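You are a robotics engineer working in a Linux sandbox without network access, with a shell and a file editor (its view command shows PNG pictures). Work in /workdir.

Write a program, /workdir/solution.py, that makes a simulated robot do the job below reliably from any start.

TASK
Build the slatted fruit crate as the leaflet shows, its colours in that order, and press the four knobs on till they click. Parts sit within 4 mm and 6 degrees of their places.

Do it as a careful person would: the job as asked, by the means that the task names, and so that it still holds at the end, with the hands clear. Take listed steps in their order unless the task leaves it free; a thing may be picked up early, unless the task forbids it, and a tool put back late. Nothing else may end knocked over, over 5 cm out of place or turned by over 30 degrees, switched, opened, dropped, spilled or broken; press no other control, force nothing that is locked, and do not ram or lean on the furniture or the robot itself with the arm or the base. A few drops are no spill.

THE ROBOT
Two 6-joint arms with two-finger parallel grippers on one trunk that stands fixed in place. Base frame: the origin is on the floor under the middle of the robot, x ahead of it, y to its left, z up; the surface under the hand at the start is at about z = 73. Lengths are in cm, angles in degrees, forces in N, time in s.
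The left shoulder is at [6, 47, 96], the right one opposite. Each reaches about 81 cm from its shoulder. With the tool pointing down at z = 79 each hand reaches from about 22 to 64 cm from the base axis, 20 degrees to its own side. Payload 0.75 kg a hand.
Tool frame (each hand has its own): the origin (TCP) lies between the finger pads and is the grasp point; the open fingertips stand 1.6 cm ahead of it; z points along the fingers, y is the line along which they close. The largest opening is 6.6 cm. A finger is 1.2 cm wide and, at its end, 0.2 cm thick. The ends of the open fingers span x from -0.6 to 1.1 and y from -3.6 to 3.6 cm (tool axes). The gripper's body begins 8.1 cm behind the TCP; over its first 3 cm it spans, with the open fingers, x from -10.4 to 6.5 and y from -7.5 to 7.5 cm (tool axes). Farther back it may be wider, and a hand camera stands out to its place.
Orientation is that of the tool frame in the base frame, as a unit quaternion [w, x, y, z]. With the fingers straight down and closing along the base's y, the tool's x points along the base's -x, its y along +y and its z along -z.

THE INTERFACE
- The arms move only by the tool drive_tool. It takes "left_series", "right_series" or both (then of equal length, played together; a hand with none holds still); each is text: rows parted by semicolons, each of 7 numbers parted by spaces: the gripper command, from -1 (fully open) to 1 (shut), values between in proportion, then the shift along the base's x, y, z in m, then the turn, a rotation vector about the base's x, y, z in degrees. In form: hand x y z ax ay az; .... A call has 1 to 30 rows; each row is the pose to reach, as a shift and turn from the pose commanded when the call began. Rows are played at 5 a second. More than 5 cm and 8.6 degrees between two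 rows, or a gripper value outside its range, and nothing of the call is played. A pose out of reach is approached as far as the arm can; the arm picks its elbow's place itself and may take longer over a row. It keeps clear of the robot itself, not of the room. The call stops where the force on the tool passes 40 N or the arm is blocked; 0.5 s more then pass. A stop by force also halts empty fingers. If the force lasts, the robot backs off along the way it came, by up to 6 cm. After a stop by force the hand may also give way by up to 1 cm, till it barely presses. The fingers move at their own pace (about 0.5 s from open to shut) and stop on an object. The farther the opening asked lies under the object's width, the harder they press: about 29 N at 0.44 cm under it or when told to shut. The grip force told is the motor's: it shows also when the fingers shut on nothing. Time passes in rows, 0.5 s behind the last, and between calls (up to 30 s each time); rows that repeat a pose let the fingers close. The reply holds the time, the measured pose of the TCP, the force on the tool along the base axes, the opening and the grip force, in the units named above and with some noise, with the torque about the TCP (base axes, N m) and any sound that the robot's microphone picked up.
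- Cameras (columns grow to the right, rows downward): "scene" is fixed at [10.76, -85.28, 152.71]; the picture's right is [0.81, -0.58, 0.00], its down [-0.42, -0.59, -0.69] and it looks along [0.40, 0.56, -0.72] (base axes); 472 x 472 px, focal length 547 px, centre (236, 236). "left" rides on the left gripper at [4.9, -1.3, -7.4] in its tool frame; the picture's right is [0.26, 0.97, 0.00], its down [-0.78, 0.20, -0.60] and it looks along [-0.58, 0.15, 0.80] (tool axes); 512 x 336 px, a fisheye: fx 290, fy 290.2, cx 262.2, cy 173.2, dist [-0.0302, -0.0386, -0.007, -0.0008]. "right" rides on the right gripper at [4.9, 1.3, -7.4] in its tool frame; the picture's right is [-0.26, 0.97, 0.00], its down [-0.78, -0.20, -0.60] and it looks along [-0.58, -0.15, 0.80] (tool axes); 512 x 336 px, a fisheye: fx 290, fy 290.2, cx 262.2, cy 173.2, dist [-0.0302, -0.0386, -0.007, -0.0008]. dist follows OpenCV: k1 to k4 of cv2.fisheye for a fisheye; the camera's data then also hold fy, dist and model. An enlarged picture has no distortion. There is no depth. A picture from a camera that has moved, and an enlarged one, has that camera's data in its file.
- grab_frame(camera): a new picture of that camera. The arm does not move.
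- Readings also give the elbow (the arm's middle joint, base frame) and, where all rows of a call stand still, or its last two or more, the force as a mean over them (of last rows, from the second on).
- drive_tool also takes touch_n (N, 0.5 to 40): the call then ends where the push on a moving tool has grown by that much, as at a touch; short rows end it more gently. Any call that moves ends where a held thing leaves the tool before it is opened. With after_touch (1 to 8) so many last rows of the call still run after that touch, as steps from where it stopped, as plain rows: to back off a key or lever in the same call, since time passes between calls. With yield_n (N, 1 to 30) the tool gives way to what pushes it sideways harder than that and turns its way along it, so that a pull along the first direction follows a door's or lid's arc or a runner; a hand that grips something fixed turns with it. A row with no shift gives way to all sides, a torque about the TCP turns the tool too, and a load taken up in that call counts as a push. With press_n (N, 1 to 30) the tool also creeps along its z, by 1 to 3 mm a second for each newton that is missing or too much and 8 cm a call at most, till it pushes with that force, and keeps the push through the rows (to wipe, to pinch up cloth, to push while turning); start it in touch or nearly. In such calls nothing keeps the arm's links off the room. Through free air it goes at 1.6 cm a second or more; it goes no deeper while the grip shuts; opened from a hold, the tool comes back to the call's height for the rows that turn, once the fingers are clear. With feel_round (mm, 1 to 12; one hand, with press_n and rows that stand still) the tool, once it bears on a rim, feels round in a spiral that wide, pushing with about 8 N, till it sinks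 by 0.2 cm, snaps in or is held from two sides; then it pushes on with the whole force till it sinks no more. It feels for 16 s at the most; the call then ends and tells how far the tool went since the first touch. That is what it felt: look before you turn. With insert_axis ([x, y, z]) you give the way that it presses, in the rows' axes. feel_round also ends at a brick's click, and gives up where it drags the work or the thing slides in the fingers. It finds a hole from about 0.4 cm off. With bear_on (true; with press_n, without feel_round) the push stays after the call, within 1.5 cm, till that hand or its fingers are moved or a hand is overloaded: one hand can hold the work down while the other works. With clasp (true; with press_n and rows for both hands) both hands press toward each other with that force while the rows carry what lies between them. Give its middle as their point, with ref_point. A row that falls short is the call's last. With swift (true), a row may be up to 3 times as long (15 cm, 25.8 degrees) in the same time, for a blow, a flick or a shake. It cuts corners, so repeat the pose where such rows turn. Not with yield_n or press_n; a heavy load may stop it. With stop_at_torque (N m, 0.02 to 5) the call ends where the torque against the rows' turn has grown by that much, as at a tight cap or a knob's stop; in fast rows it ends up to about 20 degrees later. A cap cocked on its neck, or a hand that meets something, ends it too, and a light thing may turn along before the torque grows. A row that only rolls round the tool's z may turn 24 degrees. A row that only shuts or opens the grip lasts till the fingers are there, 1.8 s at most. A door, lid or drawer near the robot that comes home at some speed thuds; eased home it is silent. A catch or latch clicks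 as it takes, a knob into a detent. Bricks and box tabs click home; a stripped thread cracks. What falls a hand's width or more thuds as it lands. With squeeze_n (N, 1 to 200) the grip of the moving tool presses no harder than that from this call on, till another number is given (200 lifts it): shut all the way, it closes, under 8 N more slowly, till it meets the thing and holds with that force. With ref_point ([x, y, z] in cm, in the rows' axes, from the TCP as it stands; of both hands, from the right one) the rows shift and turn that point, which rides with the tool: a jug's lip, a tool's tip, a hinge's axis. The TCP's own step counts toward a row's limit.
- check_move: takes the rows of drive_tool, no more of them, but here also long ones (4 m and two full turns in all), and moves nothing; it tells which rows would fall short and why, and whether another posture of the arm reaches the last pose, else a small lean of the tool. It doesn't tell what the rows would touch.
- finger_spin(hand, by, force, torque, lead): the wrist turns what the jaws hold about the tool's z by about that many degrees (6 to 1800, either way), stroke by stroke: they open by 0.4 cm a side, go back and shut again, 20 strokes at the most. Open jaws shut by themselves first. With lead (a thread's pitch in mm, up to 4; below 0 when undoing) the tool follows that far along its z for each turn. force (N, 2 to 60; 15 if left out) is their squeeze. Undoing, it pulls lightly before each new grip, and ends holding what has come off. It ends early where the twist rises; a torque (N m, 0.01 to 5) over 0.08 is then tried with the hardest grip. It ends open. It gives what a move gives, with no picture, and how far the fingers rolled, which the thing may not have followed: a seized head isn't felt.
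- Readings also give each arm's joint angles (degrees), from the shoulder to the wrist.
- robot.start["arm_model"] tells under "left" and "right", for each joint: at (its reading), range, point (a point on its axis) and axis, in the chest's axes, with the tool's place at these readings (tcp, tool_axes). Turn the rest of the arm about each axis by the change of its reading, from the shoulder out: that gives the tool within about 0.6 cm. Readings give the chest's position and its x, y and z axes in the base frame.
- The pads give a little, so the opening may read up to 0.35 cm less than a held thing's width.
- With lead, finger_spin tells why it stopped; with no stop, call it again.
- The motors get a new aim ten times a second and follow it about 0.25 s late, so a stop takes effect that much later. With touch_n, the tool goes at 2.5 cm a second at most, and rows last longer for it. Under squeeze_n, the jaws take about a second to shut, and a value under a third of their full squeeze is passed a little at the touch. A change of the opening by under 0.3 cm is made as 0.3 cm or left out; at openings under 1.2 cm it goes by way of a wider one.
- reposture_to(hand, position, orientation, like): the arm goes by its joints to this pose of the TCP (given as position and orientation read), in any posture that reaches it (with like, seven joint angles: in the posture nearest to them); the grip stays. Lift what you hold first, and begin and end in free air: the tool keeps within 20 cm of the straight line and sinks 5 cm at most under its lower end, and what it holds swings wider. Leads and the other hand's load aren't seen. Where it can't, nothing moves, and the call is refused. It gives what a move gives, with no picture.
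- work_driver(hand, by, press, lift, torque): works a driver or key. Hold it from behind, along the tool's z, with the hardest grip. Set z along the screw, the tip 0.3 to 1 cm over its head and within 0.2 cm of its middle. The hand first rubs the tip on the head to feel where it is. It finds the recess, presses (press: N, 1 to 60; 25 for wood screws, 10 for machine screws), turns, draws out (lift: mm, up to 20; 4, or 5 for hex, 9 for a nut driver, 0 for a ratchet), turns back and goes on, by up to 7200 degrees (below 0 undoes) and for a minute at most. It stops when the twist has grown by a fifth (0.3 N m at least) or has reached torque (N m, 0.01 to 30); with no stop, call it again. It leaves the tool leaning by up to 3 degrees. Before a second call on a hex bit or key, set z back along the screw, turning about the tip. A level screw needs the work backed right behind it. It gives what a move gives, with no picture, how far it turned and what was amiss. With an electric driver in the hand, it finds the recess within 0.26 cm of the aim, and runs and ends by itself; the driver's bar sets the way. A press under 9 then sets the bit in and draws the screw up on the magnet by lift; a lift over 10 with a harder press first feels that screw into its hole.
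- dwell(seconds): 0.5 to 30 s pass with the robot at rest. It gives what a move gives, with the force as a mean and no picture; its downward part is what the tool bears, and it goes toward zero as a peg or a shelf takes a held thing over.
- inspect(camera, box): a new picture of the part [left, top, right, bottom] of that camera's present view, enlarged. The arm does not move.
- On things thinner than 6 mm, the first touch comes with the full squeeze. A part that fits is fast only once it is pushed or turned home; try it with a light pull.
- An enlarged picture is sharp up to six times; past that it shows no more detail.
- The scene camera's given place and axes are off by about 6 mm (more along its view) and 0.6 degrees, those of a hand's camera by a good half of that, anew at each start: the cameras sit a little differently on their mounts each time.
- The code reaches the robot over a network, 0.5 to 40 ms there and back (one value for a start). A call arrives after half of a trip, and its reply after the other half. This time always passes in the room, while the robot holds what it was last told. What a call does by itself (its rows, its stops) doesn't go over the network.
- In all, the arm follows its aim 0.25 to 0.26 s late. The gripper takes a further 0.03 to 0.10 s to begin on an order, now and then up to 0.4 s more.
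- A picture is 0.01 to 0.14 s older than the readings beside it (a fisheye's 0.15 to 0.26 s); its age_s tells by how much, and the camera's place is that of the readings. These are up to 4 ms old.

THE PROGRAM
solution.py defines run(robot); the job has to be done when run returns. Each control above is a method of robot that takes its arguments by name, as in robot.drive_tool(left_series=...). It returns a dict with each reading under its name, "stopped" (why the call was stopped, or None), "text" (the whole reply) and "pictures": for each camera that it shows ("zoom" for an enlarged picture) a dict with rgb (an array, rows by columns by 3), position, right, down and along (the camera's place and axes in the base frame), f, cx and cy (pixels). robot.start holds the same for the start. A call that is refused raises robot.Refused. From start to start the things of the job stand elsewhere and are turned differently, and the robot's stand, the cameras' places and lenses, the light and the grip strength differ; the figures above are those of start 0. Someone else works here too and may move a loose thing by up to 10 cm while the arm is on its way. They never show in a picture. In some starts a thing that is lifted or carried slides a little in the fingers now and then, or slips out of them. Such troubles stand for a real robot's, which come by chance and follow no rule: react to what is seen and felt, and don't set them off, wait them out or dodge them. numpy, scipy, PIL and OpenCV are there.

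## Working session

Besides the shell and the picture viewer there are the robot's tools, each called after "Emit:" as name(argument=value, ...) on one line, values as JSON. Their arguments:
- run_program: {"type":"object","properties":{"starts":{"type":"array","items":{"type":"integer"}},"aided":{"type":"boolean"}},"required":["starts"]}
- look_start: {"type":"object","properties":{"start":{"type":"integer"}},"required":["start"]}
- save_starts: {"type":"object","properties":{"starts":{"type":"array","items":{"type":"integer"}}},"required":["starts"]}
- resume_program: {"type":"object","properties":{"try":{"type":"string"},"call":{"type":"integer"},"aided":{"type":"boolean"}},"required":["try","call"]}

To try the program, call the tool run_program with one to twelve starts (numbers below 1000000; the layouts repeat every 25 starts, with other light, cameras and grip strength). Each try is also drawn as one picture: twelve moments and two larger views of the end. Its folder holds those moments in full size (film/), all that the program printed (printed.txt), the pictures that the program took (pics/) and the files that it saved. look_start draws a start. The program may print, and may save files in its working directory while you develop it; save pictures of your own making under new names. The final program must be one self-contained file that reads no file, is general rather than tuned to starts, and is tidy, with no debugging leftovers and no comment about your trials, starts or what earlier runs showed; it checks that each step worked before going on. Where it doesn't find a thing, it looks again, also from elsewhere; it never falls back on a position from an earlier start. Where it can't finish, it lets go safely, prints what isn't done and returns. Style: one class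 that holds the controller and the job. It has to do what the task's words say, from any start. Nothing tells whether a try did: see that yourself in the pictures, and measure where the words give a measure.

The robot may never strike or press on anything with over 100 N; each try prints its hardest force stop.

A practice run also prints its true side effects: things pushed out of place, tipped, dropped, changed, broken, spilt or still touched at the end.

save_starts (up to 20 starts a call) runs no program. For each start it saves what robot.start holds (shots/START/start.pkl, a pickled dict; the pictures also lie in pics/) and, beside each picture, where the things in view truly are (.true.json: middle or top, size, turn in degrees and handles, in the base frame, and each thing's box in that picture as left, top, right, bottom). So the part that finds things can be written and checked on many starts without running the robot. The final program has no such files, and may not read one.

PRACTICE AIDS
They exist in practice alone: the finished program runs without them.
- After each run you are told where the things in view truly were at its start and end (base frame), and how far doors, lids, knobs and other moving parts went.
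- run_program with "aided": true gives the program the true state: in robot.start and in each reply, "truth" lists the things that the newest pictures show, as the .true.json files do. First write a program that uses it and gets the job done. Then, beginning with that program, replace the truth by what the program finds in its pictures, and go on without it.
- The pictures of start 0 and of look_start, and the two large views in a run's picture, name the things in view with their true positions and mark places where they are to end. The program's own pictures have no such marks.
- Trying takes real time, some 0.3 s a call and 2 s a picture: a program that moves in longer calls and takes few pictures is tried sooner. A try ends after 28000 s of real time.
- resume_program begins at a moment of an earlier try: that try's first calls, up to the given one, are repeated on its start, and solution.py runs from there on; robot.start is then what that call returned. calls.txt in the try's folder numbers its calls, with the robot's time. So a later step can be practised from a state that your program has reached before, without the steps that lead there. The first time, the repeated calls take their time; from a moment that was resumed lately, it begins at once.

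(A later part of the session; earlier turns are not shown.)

```bash
cd /workdir; wc -l src/*.py; cat src/a_head.py src/b_arm.py
```

```text
  331 src/a_head.py
   96 src/b_arm.py
   80 src/c_move.py
  454 src/d_see.py
  237 src/e_plan.py
  271 src/f_hand.py
  108 src/g_job.py
   63 src/t_motion.py
 1640 total
"""Builds the slatted fruit crate.

Both arms and the scene camera are calibrated on the slats' holes, the table is mapped, the crate floor is drawn
within the right arm's upright reach, and that arm threads the slats on the posts and presses the knobs on.
Whatever lies too far or on its side is first laid ready. Lengths are in cm, angles in radians, poses 4 x 4."""
import itertools
from types import SimpleNamespace as Record

import cv2
import numpy as np
from scipy.optimize import least_squares
from scipy.spatial import ConvexHull
from scipy.spatial.distance import pdist
from scipy.spatial.transform import Rotation

RAD = np.pi / 180
DOWN = np.diag([-1.0, 1.0, -1.0])
UP = np.array([0.0, 0.0, 1.0])
TABLE, MAT = 73.0, 73.9
MAT_HALF, CRATE_HALF = np.array([17.75, 39.0]), np.array([10.9, 7.9])
POST_X, POST_Y, POST_TOP, FIRST_SEAT, THICK = 9.8, 6.8, 13.2, 2.05, 1.4
POSTS = np.array([[x, y, 0] for x in (-POST_X, POST_X) for y in (-POST_Y, POST_Y)])
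HOLE = {"short": POST_Y, "long": POST_X, "handle": POST_Y, "knob": 0.0}
OPEN, REACH = 6.6, 59.3
# How far from its hole a slat is held while it is threaded: there the hand's camera sees hole and post.
CHOKE = 2.9
CRATE_DOUBT, SEAT_DOUBT = (0.3, 0.3, 0.1, 0.25, 0.25, 1.5), (0.08, 0.08, 0.5, 2, 3, 0.5)
ON_POSTS = ("threaded", "built")
# For each joint: the range in use, the stretch at its ends that is shunned, and the slack that friction leaves.
LOW, HIGH = np.array([-100, -60, 34, -165, 15, -165]) * RAD, np.array([100, 67, 150, 165, 121, 165]) * RAD
SHUNNED = np.array([10, 10, 20, 20, 10, 20]) * RAD
SLACK = np.array([0.17, 0.8, 0.2, 0.12, 0.2, 0.12]) * RAD
TIP_CORNERS = np.array([[0.97, -3.34, 1.6], [0.97, 3.34, 1.6]])
LEAFLET = [("short", "wood"), ("long", "blue"), ("short", "wood"), ("long", "yellow"), ("short", "wood"),
           ("long", "pink"), ("handle", "teal")]
# Hue, its half width (degrees) and least saturation in the plane of log(R/G) and log(B/G).
HUES = {"red": (-6, 14, 0.42), "pink": (27, 17, 0.33), "blue": (110, 17, 0.35), "table": (143, 19, 0.09),
        "teal": (181, 16, 0.36), "yellow": (-81, 10, 0.58), "wood": (-68, 22, 0.2)}
# Where the hands look from: x, y, z, then yaw, pitch and roll in degrees. From its first viewpoint an arm hides
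# little from a scene camera on its own side.
VIEWPOINTS = {
    "right": [(28, -10, 102, 0, 0, 0), (30, -30, 102, 0, 10, 0), (42, -12, 99, 15, -12, 0), (40, -22, 98, 85, 0, 0),
              (45, -18, 97, 165, 0, 0), (48, -42, 99, 140, 0, 0), (42, -60, 98, 75, 0, -15), (44, -52, 99, 0, -10, 0),
              (30, -52, 100, 0, 10, 0), (44, -30, 95, 0, 0, 18), (42, -34, 98, -85, 0, 0), (38, -10, 98, -85, -15, 0),
              (32, -28, 93, -20, 0, -18), (46, -38, 93, -130, 0, 0), (39, -9, 98, 80, 10, 0)],
    "left": [(28, 14, 102, 0, 5, 0), (40, 12, 98, -15, -12, 0), (42, 30, 98, -85, 0, 0), (47, 20, 97, -165, 0, 0),
             (38, 8, 98, 85, -15, 0), (42, 24, 95, 0, 0, 18), (32, 18, 93, 10, 0, -18), (36, 14, 99, -80, -15, 0),
             (45, 28, 94, 130, 0, 0)]}
CELL = 1 / 3
GRID = np.stack(np.meshgrid(np.arange(14, 92, CELL), np.arange(-82, 52, CELL), indexing="ij"), -1)


class Setback(Exception):
    """A step did not work and has to be tried anew."""


def turn(vector):
    vector = np.asarray(vector, float)
    return Rotation.from_rotvec(vector.reshape(-1, 3)).as_matrix().reshape(vector.shape + (3,))


def turn_of(matrix):
    return Rotation.from_matrix(matrix.reshape(-1, 3, 3)).as_rotvec().reshape(matrix.shape[:-1])


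def about(axis, angle):
    """Rotation about x, y or z (0, 1, 2) by one angle or an array of them."""
    c, s = np.cos(angle), np.sin(angle)
    i, j = (axis + 1) % 3, (axis + 2) % 3
    matrix = np.zeros(np.shape(angle) + (3, 3))
    matrix[..., axis, axis] = 1
    matrix[..., i, i], matrix[..., i, j], matrix[..., j, i], matrix[..., j, j] = c, -s, s, c
    return matrix


def frame(rotation=np.eye(3), place=(0, 0, 0)):
    pose = np.zeros(np.broadcast_shapes(np.shape(rotation)[:-2], np.shape(place)[:-1]) + (4, 4))
    pose[..., :3, :3], pose[..., :3, 3], pose[..., 3, 3] = rotation, place, 1
    return pose


def step_frame(step):
    return frame(turn(step[..., 3:]), step[..., :3])


def step_of(pose):
    return np.concatenate([pose[..., :3, 3], turn_of(pose[..., :3, :3])], -1)


def inverse(pose):
    back = np.swapaxes(pose[..., :3, :3], -1, -2)
    return frame(back, -(back @ pose[..., :3, 3:])[..., 0])


def carry(pose, points):
    """Points given in a pose's frame, in its parent's; many poses give one set each."""
    points = np.asarray(points, float)
    place = pose[..., :3, 3] if points.ndim == 1 or pose.ndim == 2 else pose[..., None, :3, 3]
    return points @ np.swapaxes(pose[..., :3, :3], -1, -2) + place


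def shifted(pose, shift):
    return frame(pose[..., :3, :3], pose[..., :3, 3] + shift)


def length(vector):
    return np.linalg.norm(vector, axis=-1)


def unit(vector):
    return vector / (length(vector)[..., None] + 1e-12)


def tamed(misfits, scale):
    """Vectors of misfit in one row, shortened so that their squares grow only slowly beyond the scale."""
    size = (length(misfits)[..., None] / scale) ** 2 + 1e-9
    return (misfits * np.sqrt(np.log1p(size) / size)).ravel()


def wrap(angle, period=2 * np.pi):
    return (angle + period / 2) % period - period / 2


def yaw_of(pose):
    return np.arctan2(pose[..., 1, 0], pose[..., 0, 0])


def combos(*choices):
    """Every combination of the choices, as one array for each of them."""
    return np.array(list(itertools.product(*choices)), float).T


def block(xs, ys, zs):
    return combos(xs, ys, zs).T


def lathe(profile, x=0.0, y=0.0):
    angle = np.arange(24) * np.pi / 12
    return np.vstack([np.c_[x + r * np.cos(angle), y + r * np.sin(angle), np.full(24, z)] for r, z in profile])


def planes_of(points):
    """Six outward planes round a convex piece: its faces if it has eight corners, else its bounding box."""
    if len(points) != 8:
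        points = block(*zip(points.min(0), points.max(0)))
    planes = []
    for face in ((0, 1, 2), (4, 5, 6), (0, 1, 4), (2, 3, 6), (0, 2, 4), (1, 3, 5)):
        a, b, c = points[list(face)]
        normal = unit(np.cross(b - a, c - a))
        normal *= np.sign(normal @ (a - points.mean(0)))
        planes.append(np.r_[normal, -normal @ a])
    return np.array(planes)


def gap(planes, points):
    """How far each point lies outside each solid at least; below zero inside it."""
    return (np.tensordot(points, planes[..., :3], (-1, -1)) + planes[..., 3]).max(-1)


def entry(planes, eye, points):
    """Where the sight line to each point enters each solid: 0 at the eye, 1 at the point, infinite if never."""
    start = planes[..., :3] @ eye + planes[..., 3]
    slope = np.tensordot(points - eye, planes[..., :3], (-1, -1)) + 1e-9
    cross = -start / slope
    near, far = np.where(slope < 0, cross, -np.inf).max(-1), np.where(slope > 0, cross, np.inf).min(-1)
    return np.where((near < far) & (far > 0), near, np.inf)


def shape_of(pieces, bores=()):
    """A thing made of convex pieces. Its edge samples hold place, direction, both faces' normals and outside."""
    edges, owners = [], []
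    for number, points in enumerate(pieces):
        hull = ConvexHull(points)
        normals = hull.equations[:, :3]
        for face, others in enumerate(hull.neighbors):
            for corner, other in enumerate(others):
                if other > face and normals[face] @ normals[other] < 0.9999:
                    a, b = points[np.delete(hull.simplices[face], corner)]
                    count = int(np.ceil(length(b - a) / 0.55))
                    edges += [(a + (b - a) * (k + 0.5) / count, unit(b - a), normals[face], normals[other],
                               normals[face] + normals[other]) for k in range(count)]
                    owners += count * [number]
    cloud = np.unique(np.round(np.array(edges)[:, 0] / 0.2), axis=0) * 0.2
    for x, z, side in bores:
        for inward in about(2, np.arange(16) * np.pi / 8)[..., 0]:
            edges.append(([x, 0, z] - 0.475 * inward, np.cross(UP, inward), side * UP, 0 * UP, inward))
            owners.append(0)
    return Record(edges=np.array(edges), owners=np.array(owners), cloud=cloud, pieces=pieces, corners=np.vstack(pieces),
                  planes=np.array([planes_of(points) for points in pieces]))


def slat_shape(post, extras=()):
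    body = block((-post - 1.1, post + 1.1), (-1.1, 1.1), (-THICK / 2, THICK / 2))
    return shape_of([body, *extras], [(end * post, side * THICK / 2, side) for end in (-1, 1) for side in (-1, 1)])


SHAPES = {
    "short": slat_shape(POST_Y),
    "long": slat_shape(POST_X),
    "handle": slat_shape(POST_Y, [block((-4.5, 4.5), (-0.7, 0.7), (2.9, 4.1)),
                                  block((-4.2, -3.0), (-0.6, 0.6), (0.7, 2.9)),
                                  block((3.0, 4.2), (-0.6, 0.6), (0.7, 2.9))]),
    "knob": shape_of([lathe([(0.9, -1.12), (1.09, -0.85), (1.18, 0.1), (0.96, 0.77), (0.49, 1.08), (0.1, 1.12)])],
                     [(0, -1.12, -1)]),
    "crate": shape_of(
        [block((-10.9, 10.9), (y - 1.1, y + 1.1), (0.6, FIRST_SEAT)) for y in (-POST_Y, POST_Y)]
        + [block((x - 1.8, x + 1.8), (-7.9, 7.9), (0, 0.6)) for x in np.linspace(-9.1, 9.1, 5)]
        + [lathe([(0.4, FIRST_SEAT), (0.4, POST_TOP - 0.5), (0.2, POST_TOP)], x, y)
           for x, y, _ in POSTS]),
}


def seats_of(layer):
    """Where the two slats of a layer belong in the crate's frame."""
    height = FIRST_SEAT + (layer + 0.5) * THICK
    if LEAFLET[layer][0] == "long":
        return [frame(place=[0, side * POST_Y, height]) for side in (-1, 1)]
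    return [frame(about(2, np.pi / 2), [side * POST_X, 0, height]) for side in (-1, 1)]


SLIDES = frame(place=block((-0.8, 0.8, -1.8, 1.8), [0], [0]))
STEPS = [Record(kind=kind, colour=colour, seats=seats_of(layer)) for layer, (kind, colour) in enumerate(LEAFLET)]
STEPS.append(Record(kind="knob", colour="red", seats=frame(place=POSTS + POST_TOP * UP)))


def finger(side, opening=0.0, hollow=0.0):
    """The corners of one finger in the tool frame; toward the palm its inner face falls back by the hollow."""
    return np.array([[(0.6, 3.0)[back] * across + (0.4, 0.1)[back],
                      side * (opening / 2 + ((0, hollow), (0.25, 2.4))[out][back]), (1.6, -7.0)[back]]
                     for across in (-1, 1) for out in (0, 1) for back in (0, 1)])


def skin(corners, spacing):
    """Points all over the faces of a solid with eight corners."""
    counts = [int(length(corners[k] - corners[0]) / spacing) + 2 for k in (4, 2, 1)]
    shares = combos(*(np.linspace(0, 1, count) for count in counts)).T
    shares = shares[((shares == 0) | (shares == 1)).any(1), None]
    return np.where(block((0, 1), (0, 1), (0, 1)), shares, 1 - shares).prod(-1) @ corners


FINGER_SKIN = np.vstack([skin(finger(side), 0.8) for side in (-1, 1)])
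FINGER_SIDE = np.repeat([[0, -0.5, 0], [0, 0.5, 0]], len(FINGER_SKIN) // 2, 0)
BODY = np.array([block((-2.2, 2.2), (-7.5, 7.5), (-11.2, -7.6)), block((-3.2, 6.6), (-3.4, 3.4), (-22.0, -7.4)),
                 block((-10.6, -3.2), (-2.6, 2.6), (-15.0, -7.6))])
BODY_SKIN = np.vstack([skin(corners, 1.4) for corners in BODY])


def pinching(rotation, point, depth):
    """The tool's pose with this point between the pads, that deep behind the fingertips."""
    return frame(rotation, point - 0.42 * rotation[..., 0] - (1.6 - np.asarray(depth))[..., None] * rotation[..., 2])


def backed(tool):
    """The tool drawn back level from a part that it has set upright."""
    return shifted(tool, tool[..., :3, 2] * [-5.5, -5.5, 0])


def squared(hold, nominal):
    """A hold with only those changes from the nominal one that flat pads allow: a slide and a turn between them."""
    change = step_of(hold @ inverse(nominal))
    return step_frame(change * [1, 0, 1, 0, 1, 0]) @ nominal


def roll_of(pose):
    return np.arctan2(pose[..., 2, 1], pose[..., 2, 2])


def lying(pose):
    return pose[..., 2, 2] < 0.57


def knob_pose(pose):
    """A knob's pose without the turn about its bore: upright, or rolled about a level x axis."""
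    x, y, z = pose[:3, 2]
    return frame(about(2, np.arctan2(x, -y)) @ about(0, np.arccos(z)) if lying(pose) else np.eye(3), pose[:3, 3])


def cells_of(points):
    index = np.rint((points[..., :2] - GRID[0, 0]) / CELL).astype(int)
    return np.clip(index[..., 0], 0, GRID.shape[0] - 1), np.clip(index[..., 1], 0, GRID.shape[1] - 1)


def depth_in(mask):
    return CELL * cv2.distanceTransform(np.uint8(mask), cv2.DIST_L2, 5)


def spine_of(kind):
    return np.outer(np.linspace(-1, 1, 11), [HOLE[kind], 0, 0])


def bent(angle, dist):
    square = angle * angle
    return angle * (1 + square * (dist[0] + square * (dist[1] + square * (dist[2] + square * dist[3]))))


def pixels(view, points):
    local = carry(inverse(view.pose), points)
    side = length(local[..., :2]) + 1e-9
    angle = np.minimum(np.arctan2(side, local[..., 2]), 1.35)
    radius = np.tan(angle) if view.dist is None else bent(angle, view.dist)
    return local[..., :2] * (radius / side)[..., None] * view.focal + view.centre


def rays(view, spots):
    flat = (spots - view.centre) / view.focal
    table = np.linspace(0, 1.35, 400)
    angle = np.arctan(length(flat)) if view.dist is None else np.interp(length(flat), bent(table, view.dist), table)
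    return np.concatenate([unit(flat) * np.sin(angle)[..., None], np.cos(angle)[..., None]], -1)


def on_level(pose, ray, height):
    eye = carry(pose, 0 * ray)
    way = carry(pose, ray) - eye
    return eye + way * (height - eye[..., 2:]) / np.minimum(way[..., 2:], -1e-3)


def gripper_black(colours):
    return (colours.max(-1) < 80) & (np.ptp(colours, axis=-1) < 20)


def likeness(colours, name, washed=0.0):
    """How much the colours look like the named one; a sheen may have washed it out, which counts that much."""
    logs = np.log(colours + 8)
    a, b = logs[..., 0] - logs[..., 1], logs[..., 2] - logs[..., 1]
    hue, width, least = HUES[name]
    off, saturation = wrap(np.arctan2(b, a) - hue * RAD) / (width * RAD), np.hypot(a, b)
    like = np.maximum(np.clip((saturation / least - 0.7) / 0.6, 0, 1), washed * np.clip((saturation - 0.04) / 0.1, 0, 1))
    like = like / (1 + off ** 6)
    return like * (1 - likeness(colours, "yellow")) if name == "wood" else like


class CrateBuilder:
    def __init__(self, robot):
        self.robot = robot
        self.now = robot.start
        self.left, self.right = self.new_arm("left"), self.new_arm("right")
        self.scene_error = np.eye(4)
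        self.balance = {}
        self.parts, self.crate = [], None
        self.mat, self.table = None, None
        self.floor = np.full(GRID.shape[:2], MAT, np.float32)
        self.reserved = np.zeros(GRID.shape[:2], bool)
        self.botched = []
        self.clicked, self.silent_knobs = False, 0

    # Arms

    def new_arm(self, hand):
        model = self.now["arm_model"][hand]
        point, tcp = np.array(model["point"]), np.array(model["tcp"])
        upper = point[3] - point[1]
        arm = Record(hand=hand, shoulder=point[1] + self.now["chest position"],
                     links=(length(upper), length(point[5] - point[3]), length(tcp - point[5])),
                     crook=np.arctan2(length(upper[:2]), upper[2]) - model["at"][1] * RAD,
                     errors=np.zeros(22), opening=OPEN, load=None, hold=None, nominal=None, source=None, parked=False,
                     aim=frame(DOWN, self.now[hand + "_position"]), way=np.zeros(6), drag=5.5)
        arm.mount = inverse(self.reading(arm)) @ self.camera_frame(self.now["pictures"][hand])
        return arm

    def reading(self, arm):
        w, x, y, z = self.now[arm.hand + "_orientation"]
        return frame(Rotation.from_quat([x, y, z, w]).as_matrix(), self.now[arm.hand + "_position"])

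    @staticmethod
    def forward(arm, q):
        upper, fore, hand = arm.links
        base = about(2, q[..., 0])
        forearm = base @ about(1, q[..., 1] + q[..., 2])
        tool = forearm @ about(2, q[..., 3]) @ about(1, q[..., 4]) @ about(2, q[..., 5])
        elbow = arm.shoulder + upper * (base @ about(1, q[..., 1] + arm.crook))[..., 2]
        return frame(tool, elbow + fore * forearm[..., 2] + hand * tool[..., 2])

    @staticmethod
    def joints(arm, pose):
        upper, fore, hand = arm.links
        wrist = pose[..., :3, 3] - hand * pose[..., :3, 2] - arm.shoulder
        bend = np.arccos(np.clip((length(wrist) ** 2 - upper ** 2 - fore ** 2) / (2 * upper * fore), -1, 1))
        swing = np.arctan2(wrist[..., 1], wrist[..., 0])
        lean = np.arctan2(length(wrist[..., :2]), wrist[..., 2])
        lean = lean - np.arctan2(fore * np.sin(bend), upper + fore * np.cos(bend))
        rest = np.swapaxes(about(2, swing) @ about(1, lean + bend), -1, -2) @ pose[..., :3, :3]
        return np.stack([swing, lean - arm.crook, bend + arm.crook, np.arctan2(rest[..., 1, 2], rest[..., 0, 2]),
                         np.arccos(np.clip(rest[..., 2, 2], -1, 1)),
                         np.arctan2(rest[..., 2, 1], -rest[..., 2, 0])], -1)

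    @staticmethod
    def joint_errors(arm, q, errors):
        """How far the joints truly are from their readings: an offset each, and sag under the arm's weight."""
        forearm = about(1, q[..., 1] + q[..., 2])
        wrist = forearm @ about(2, q[..., 3])
        tool = (wrist @ about(1, q[..., 4]))[..., 2]
        lever = np.cross(UP, tool)
        elbow = 3.7 * forearm[..., 0, 2] + 0.8 * tool[..., 0]
        loads = np.stack([0 * elbow, elbow + 6.7 * np.sin(q[..., 1] + arm.crook) - 5, elbow - 3,
                          (lever * forearm[..., 2]).sum(-1), (lever * wrist[..., 1]).sum(-1), 0 * elbow], -1)
        return errors[:6] + loads * np.r_[0, errors[18:22], 0]

    def true_tool(self, arm, q, errors=None):
        errors = arm.errors if errors is None else errors
        base = shifted(frame(turn(errors[15:18])), errors[12:15] + arm.shoulder) @ frame(place=-arm.shoulder)
        return base @ self.forward(arm, q + self.joint_errors(arm, q, errors))

    def true_joints(self, arm, pose):
        """The joint readings at which the tool truly has this pose."""
        base = shifted(frame(turn(arm.errors[15:18])), arm.errors[12:15] + arm.shoulder) @ frame(place=-arm.shoulder)
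        q = self.joints(arm, inverse(base) @ pose)
        return q - self.joint_errors(arm, q - arm.errors[:6], arm.errors)

    def angles(self, arm):
        return self.joints(arm, self.reading(arm))

    def tool(self, arm):
        return self.true_tool(arm, self.angles(arm))

    def strain(self, arm, poses):
        """Zero for easy poses, rising toward the joints' limits and infinite beyond them."""
        q = self.true_joints(arm, poses)
        room = np.minimum(q - LOW, HIGH - q) / SHUNNED
        return np.where(room.min(-1) > 0, np.clip(1 - room, 0, 1).sum(-1), np.inf)

    @staticmethod
    def raised(arm, pose, rise):
        """The pose that much higher, drawn toward the shoulder where it would be out of reach."""
        pose = shifted(pose, np.multiply.outer(rise, UP))
        wrist = pose[..., :3, 3] - arm.links[2] * pose[..., :3, 2] - arm.shoulder
        return shifted(pose, wrist * (np.minimum(1, (REACH + 0.2) / length(wrist)) - 1)[..., None])
```

```bash
cd /workdir; cat src/c_move.py
```

```text
    # Motion

    def play(self, arm, poses, **options):
        for first in range(0, len(poses), 30):
            batch = np.array(poses[first:first + 30])
            rows = np.c_[np.full(len(batch), 1 - 2 * arm.opening / OPEN), (batch[:, :3, 3] - arm.aim[:3, 3]) / 100,
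                         turn_of(batch[:, :3, :3] @ arm.aim[:3, :3].T) / RAD]
            series = ";".join(" ".join(f"{value:.5f}" for value in row) for row in rows)
            self.now = self.robot.drive_tool(**{arm.hand + "_series": series}, **options)
            arm.aim = batch[-1]
            self.clicked |= any(sound in str(self.now.get("heard")) for sound in ("snap", "click"))
            if self.now["stopped"]:
                arm.aim, arm.way = self.reading(arm), np.zeros(6)
                raise Setback(f"the {arm.hand} arm {self.now['stopped']}")

    def reached(self, arm):
        """The pose that the command would have if the tool trailed it by the joints' slack alone."""
        return self.forward(arm, self.angles(arm) + arm.way * SLACK)

    def lead(self, arm, poses, pace=1.0):
        """Takes the tool through true poses. The rows count from where it has got to, so what it trails is made up."""
        q, rows, arm.aim = self.angles(arm), [], self.reached(arm)
        command = q + arm.way * SLACK
        for goal in self.true_joints(arm, np.reshape(poses, (-1, 4, 4))):
            arm.way, q = np.where(abs(goal - q) > 0.06 * RAD, np.sign(goal - q), arm.way), goal
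            start, command = command, goal + arm.way * SLACK
            fine = self.forward(arm, np.linspace(start, command, 21))
            steps = step_of(inverse(fine[:-1]) @ fine[1:])
            count = int(20 / pace * max(length(steps[:, :3]).max() / 4.6, length(steps[:, 3:]).max() / (8.2 * RAD))) + 1
            rows += list(self.forward(arm, np.linspace(start, command, count + 1)[1:]))
        self.play(arm, rows)

    def grip(self, arm, opening, **options):
        arm.opening = opening
        self.play(arm, [arm.aim], **options)
        return self.now[arm.hand + "_opening"]

    def travel(self, arm, goal):
        """Goes to a pose by way of the lowest level that passes over everything."""
        tops, ends, routes = self.heights(2.0), (self.tool(arm), goal), []
        for level in range(78, 112, 3):
            rises = [max(0, level - pose[2, 3]) for pose in ends]
            up, down = (self.raised(arm, pose, np.linspace(0, rise, int(np.ceil(rise / 4.4)) + 1))
                        for pose, rise in zip(ends, rises))
            path = self.true_tool(arm, np.linspace(*self.true_joints(arm, np.array([up[-1], down[-1]])), 40))
            room = self.clearance(path, max(arm.opening, 2.4), tops)
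            if arm.load:
                room = np.minimum(room, self.room(carry(path @ arm.hold, SHAPES[arm.load.kind].cloud), tops) - 1.5)
            cost = np.clip(2 - room, 0, 3).sum() + 0.02 * sum(rises)
            routes.append((cost + 30 * (rises[1] > 0 and np.isinf(self.strain(arm, down[-1]))), [*up[1:], *down[::-1]]))
        arm.parked = False
        self.lead(arm, min(routes, key=lambda route: route[0])[1])

    def park(self, arm):
        if not arm.parked:
            side = np.sign(arm.shoulder[1])
            self.travel(arm, frame(about(2, -20 * side * RAD) @ DOWN, [26, 42 * side, 108]))
            arm.parked = True

    def visit(self, arm, goal, opening=None):
        self.park(self.left if arm is self.right else self.right)
        arm.opening = opening or arm.opening
        self.travel(arm, goal)

    def sink(self, arm, goal, rises, force=4.0):
        """Comes down on a pose by way of these heights over it, till it presses with that force or something clicks,
        and then eases off. Tells how high over the pose it has ended."""
        wound, height, clicked = np.zeros(3), np.inf, self.clicked
        for rise in rises:
            self.lead(arm, self.raised(arm, goal, max(rise, height - 0.3) if wound.any() else rise))
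            push, height = self.now[arm.hand + "_ft_force"][2] - arm.drag, self.tool(arm)[2, 3] - goal[2, 3]
            wound = (wound + (arm.aim - self.reached(arm))[:3, 3]) * (push > 1.5)
            if push > force or self.clicked != clicked:
                break
        if wound.any():
            self.play(arm, shifted(arm.aim, np.outer((1 / 3, 2 / 3, 1), -wound)))
        return height

    def lift(self, arm, *rises, pace=1.0):
        self.lead(arm, self.raised(arm, self.tool(arm), np.array(rises)), pace)
```

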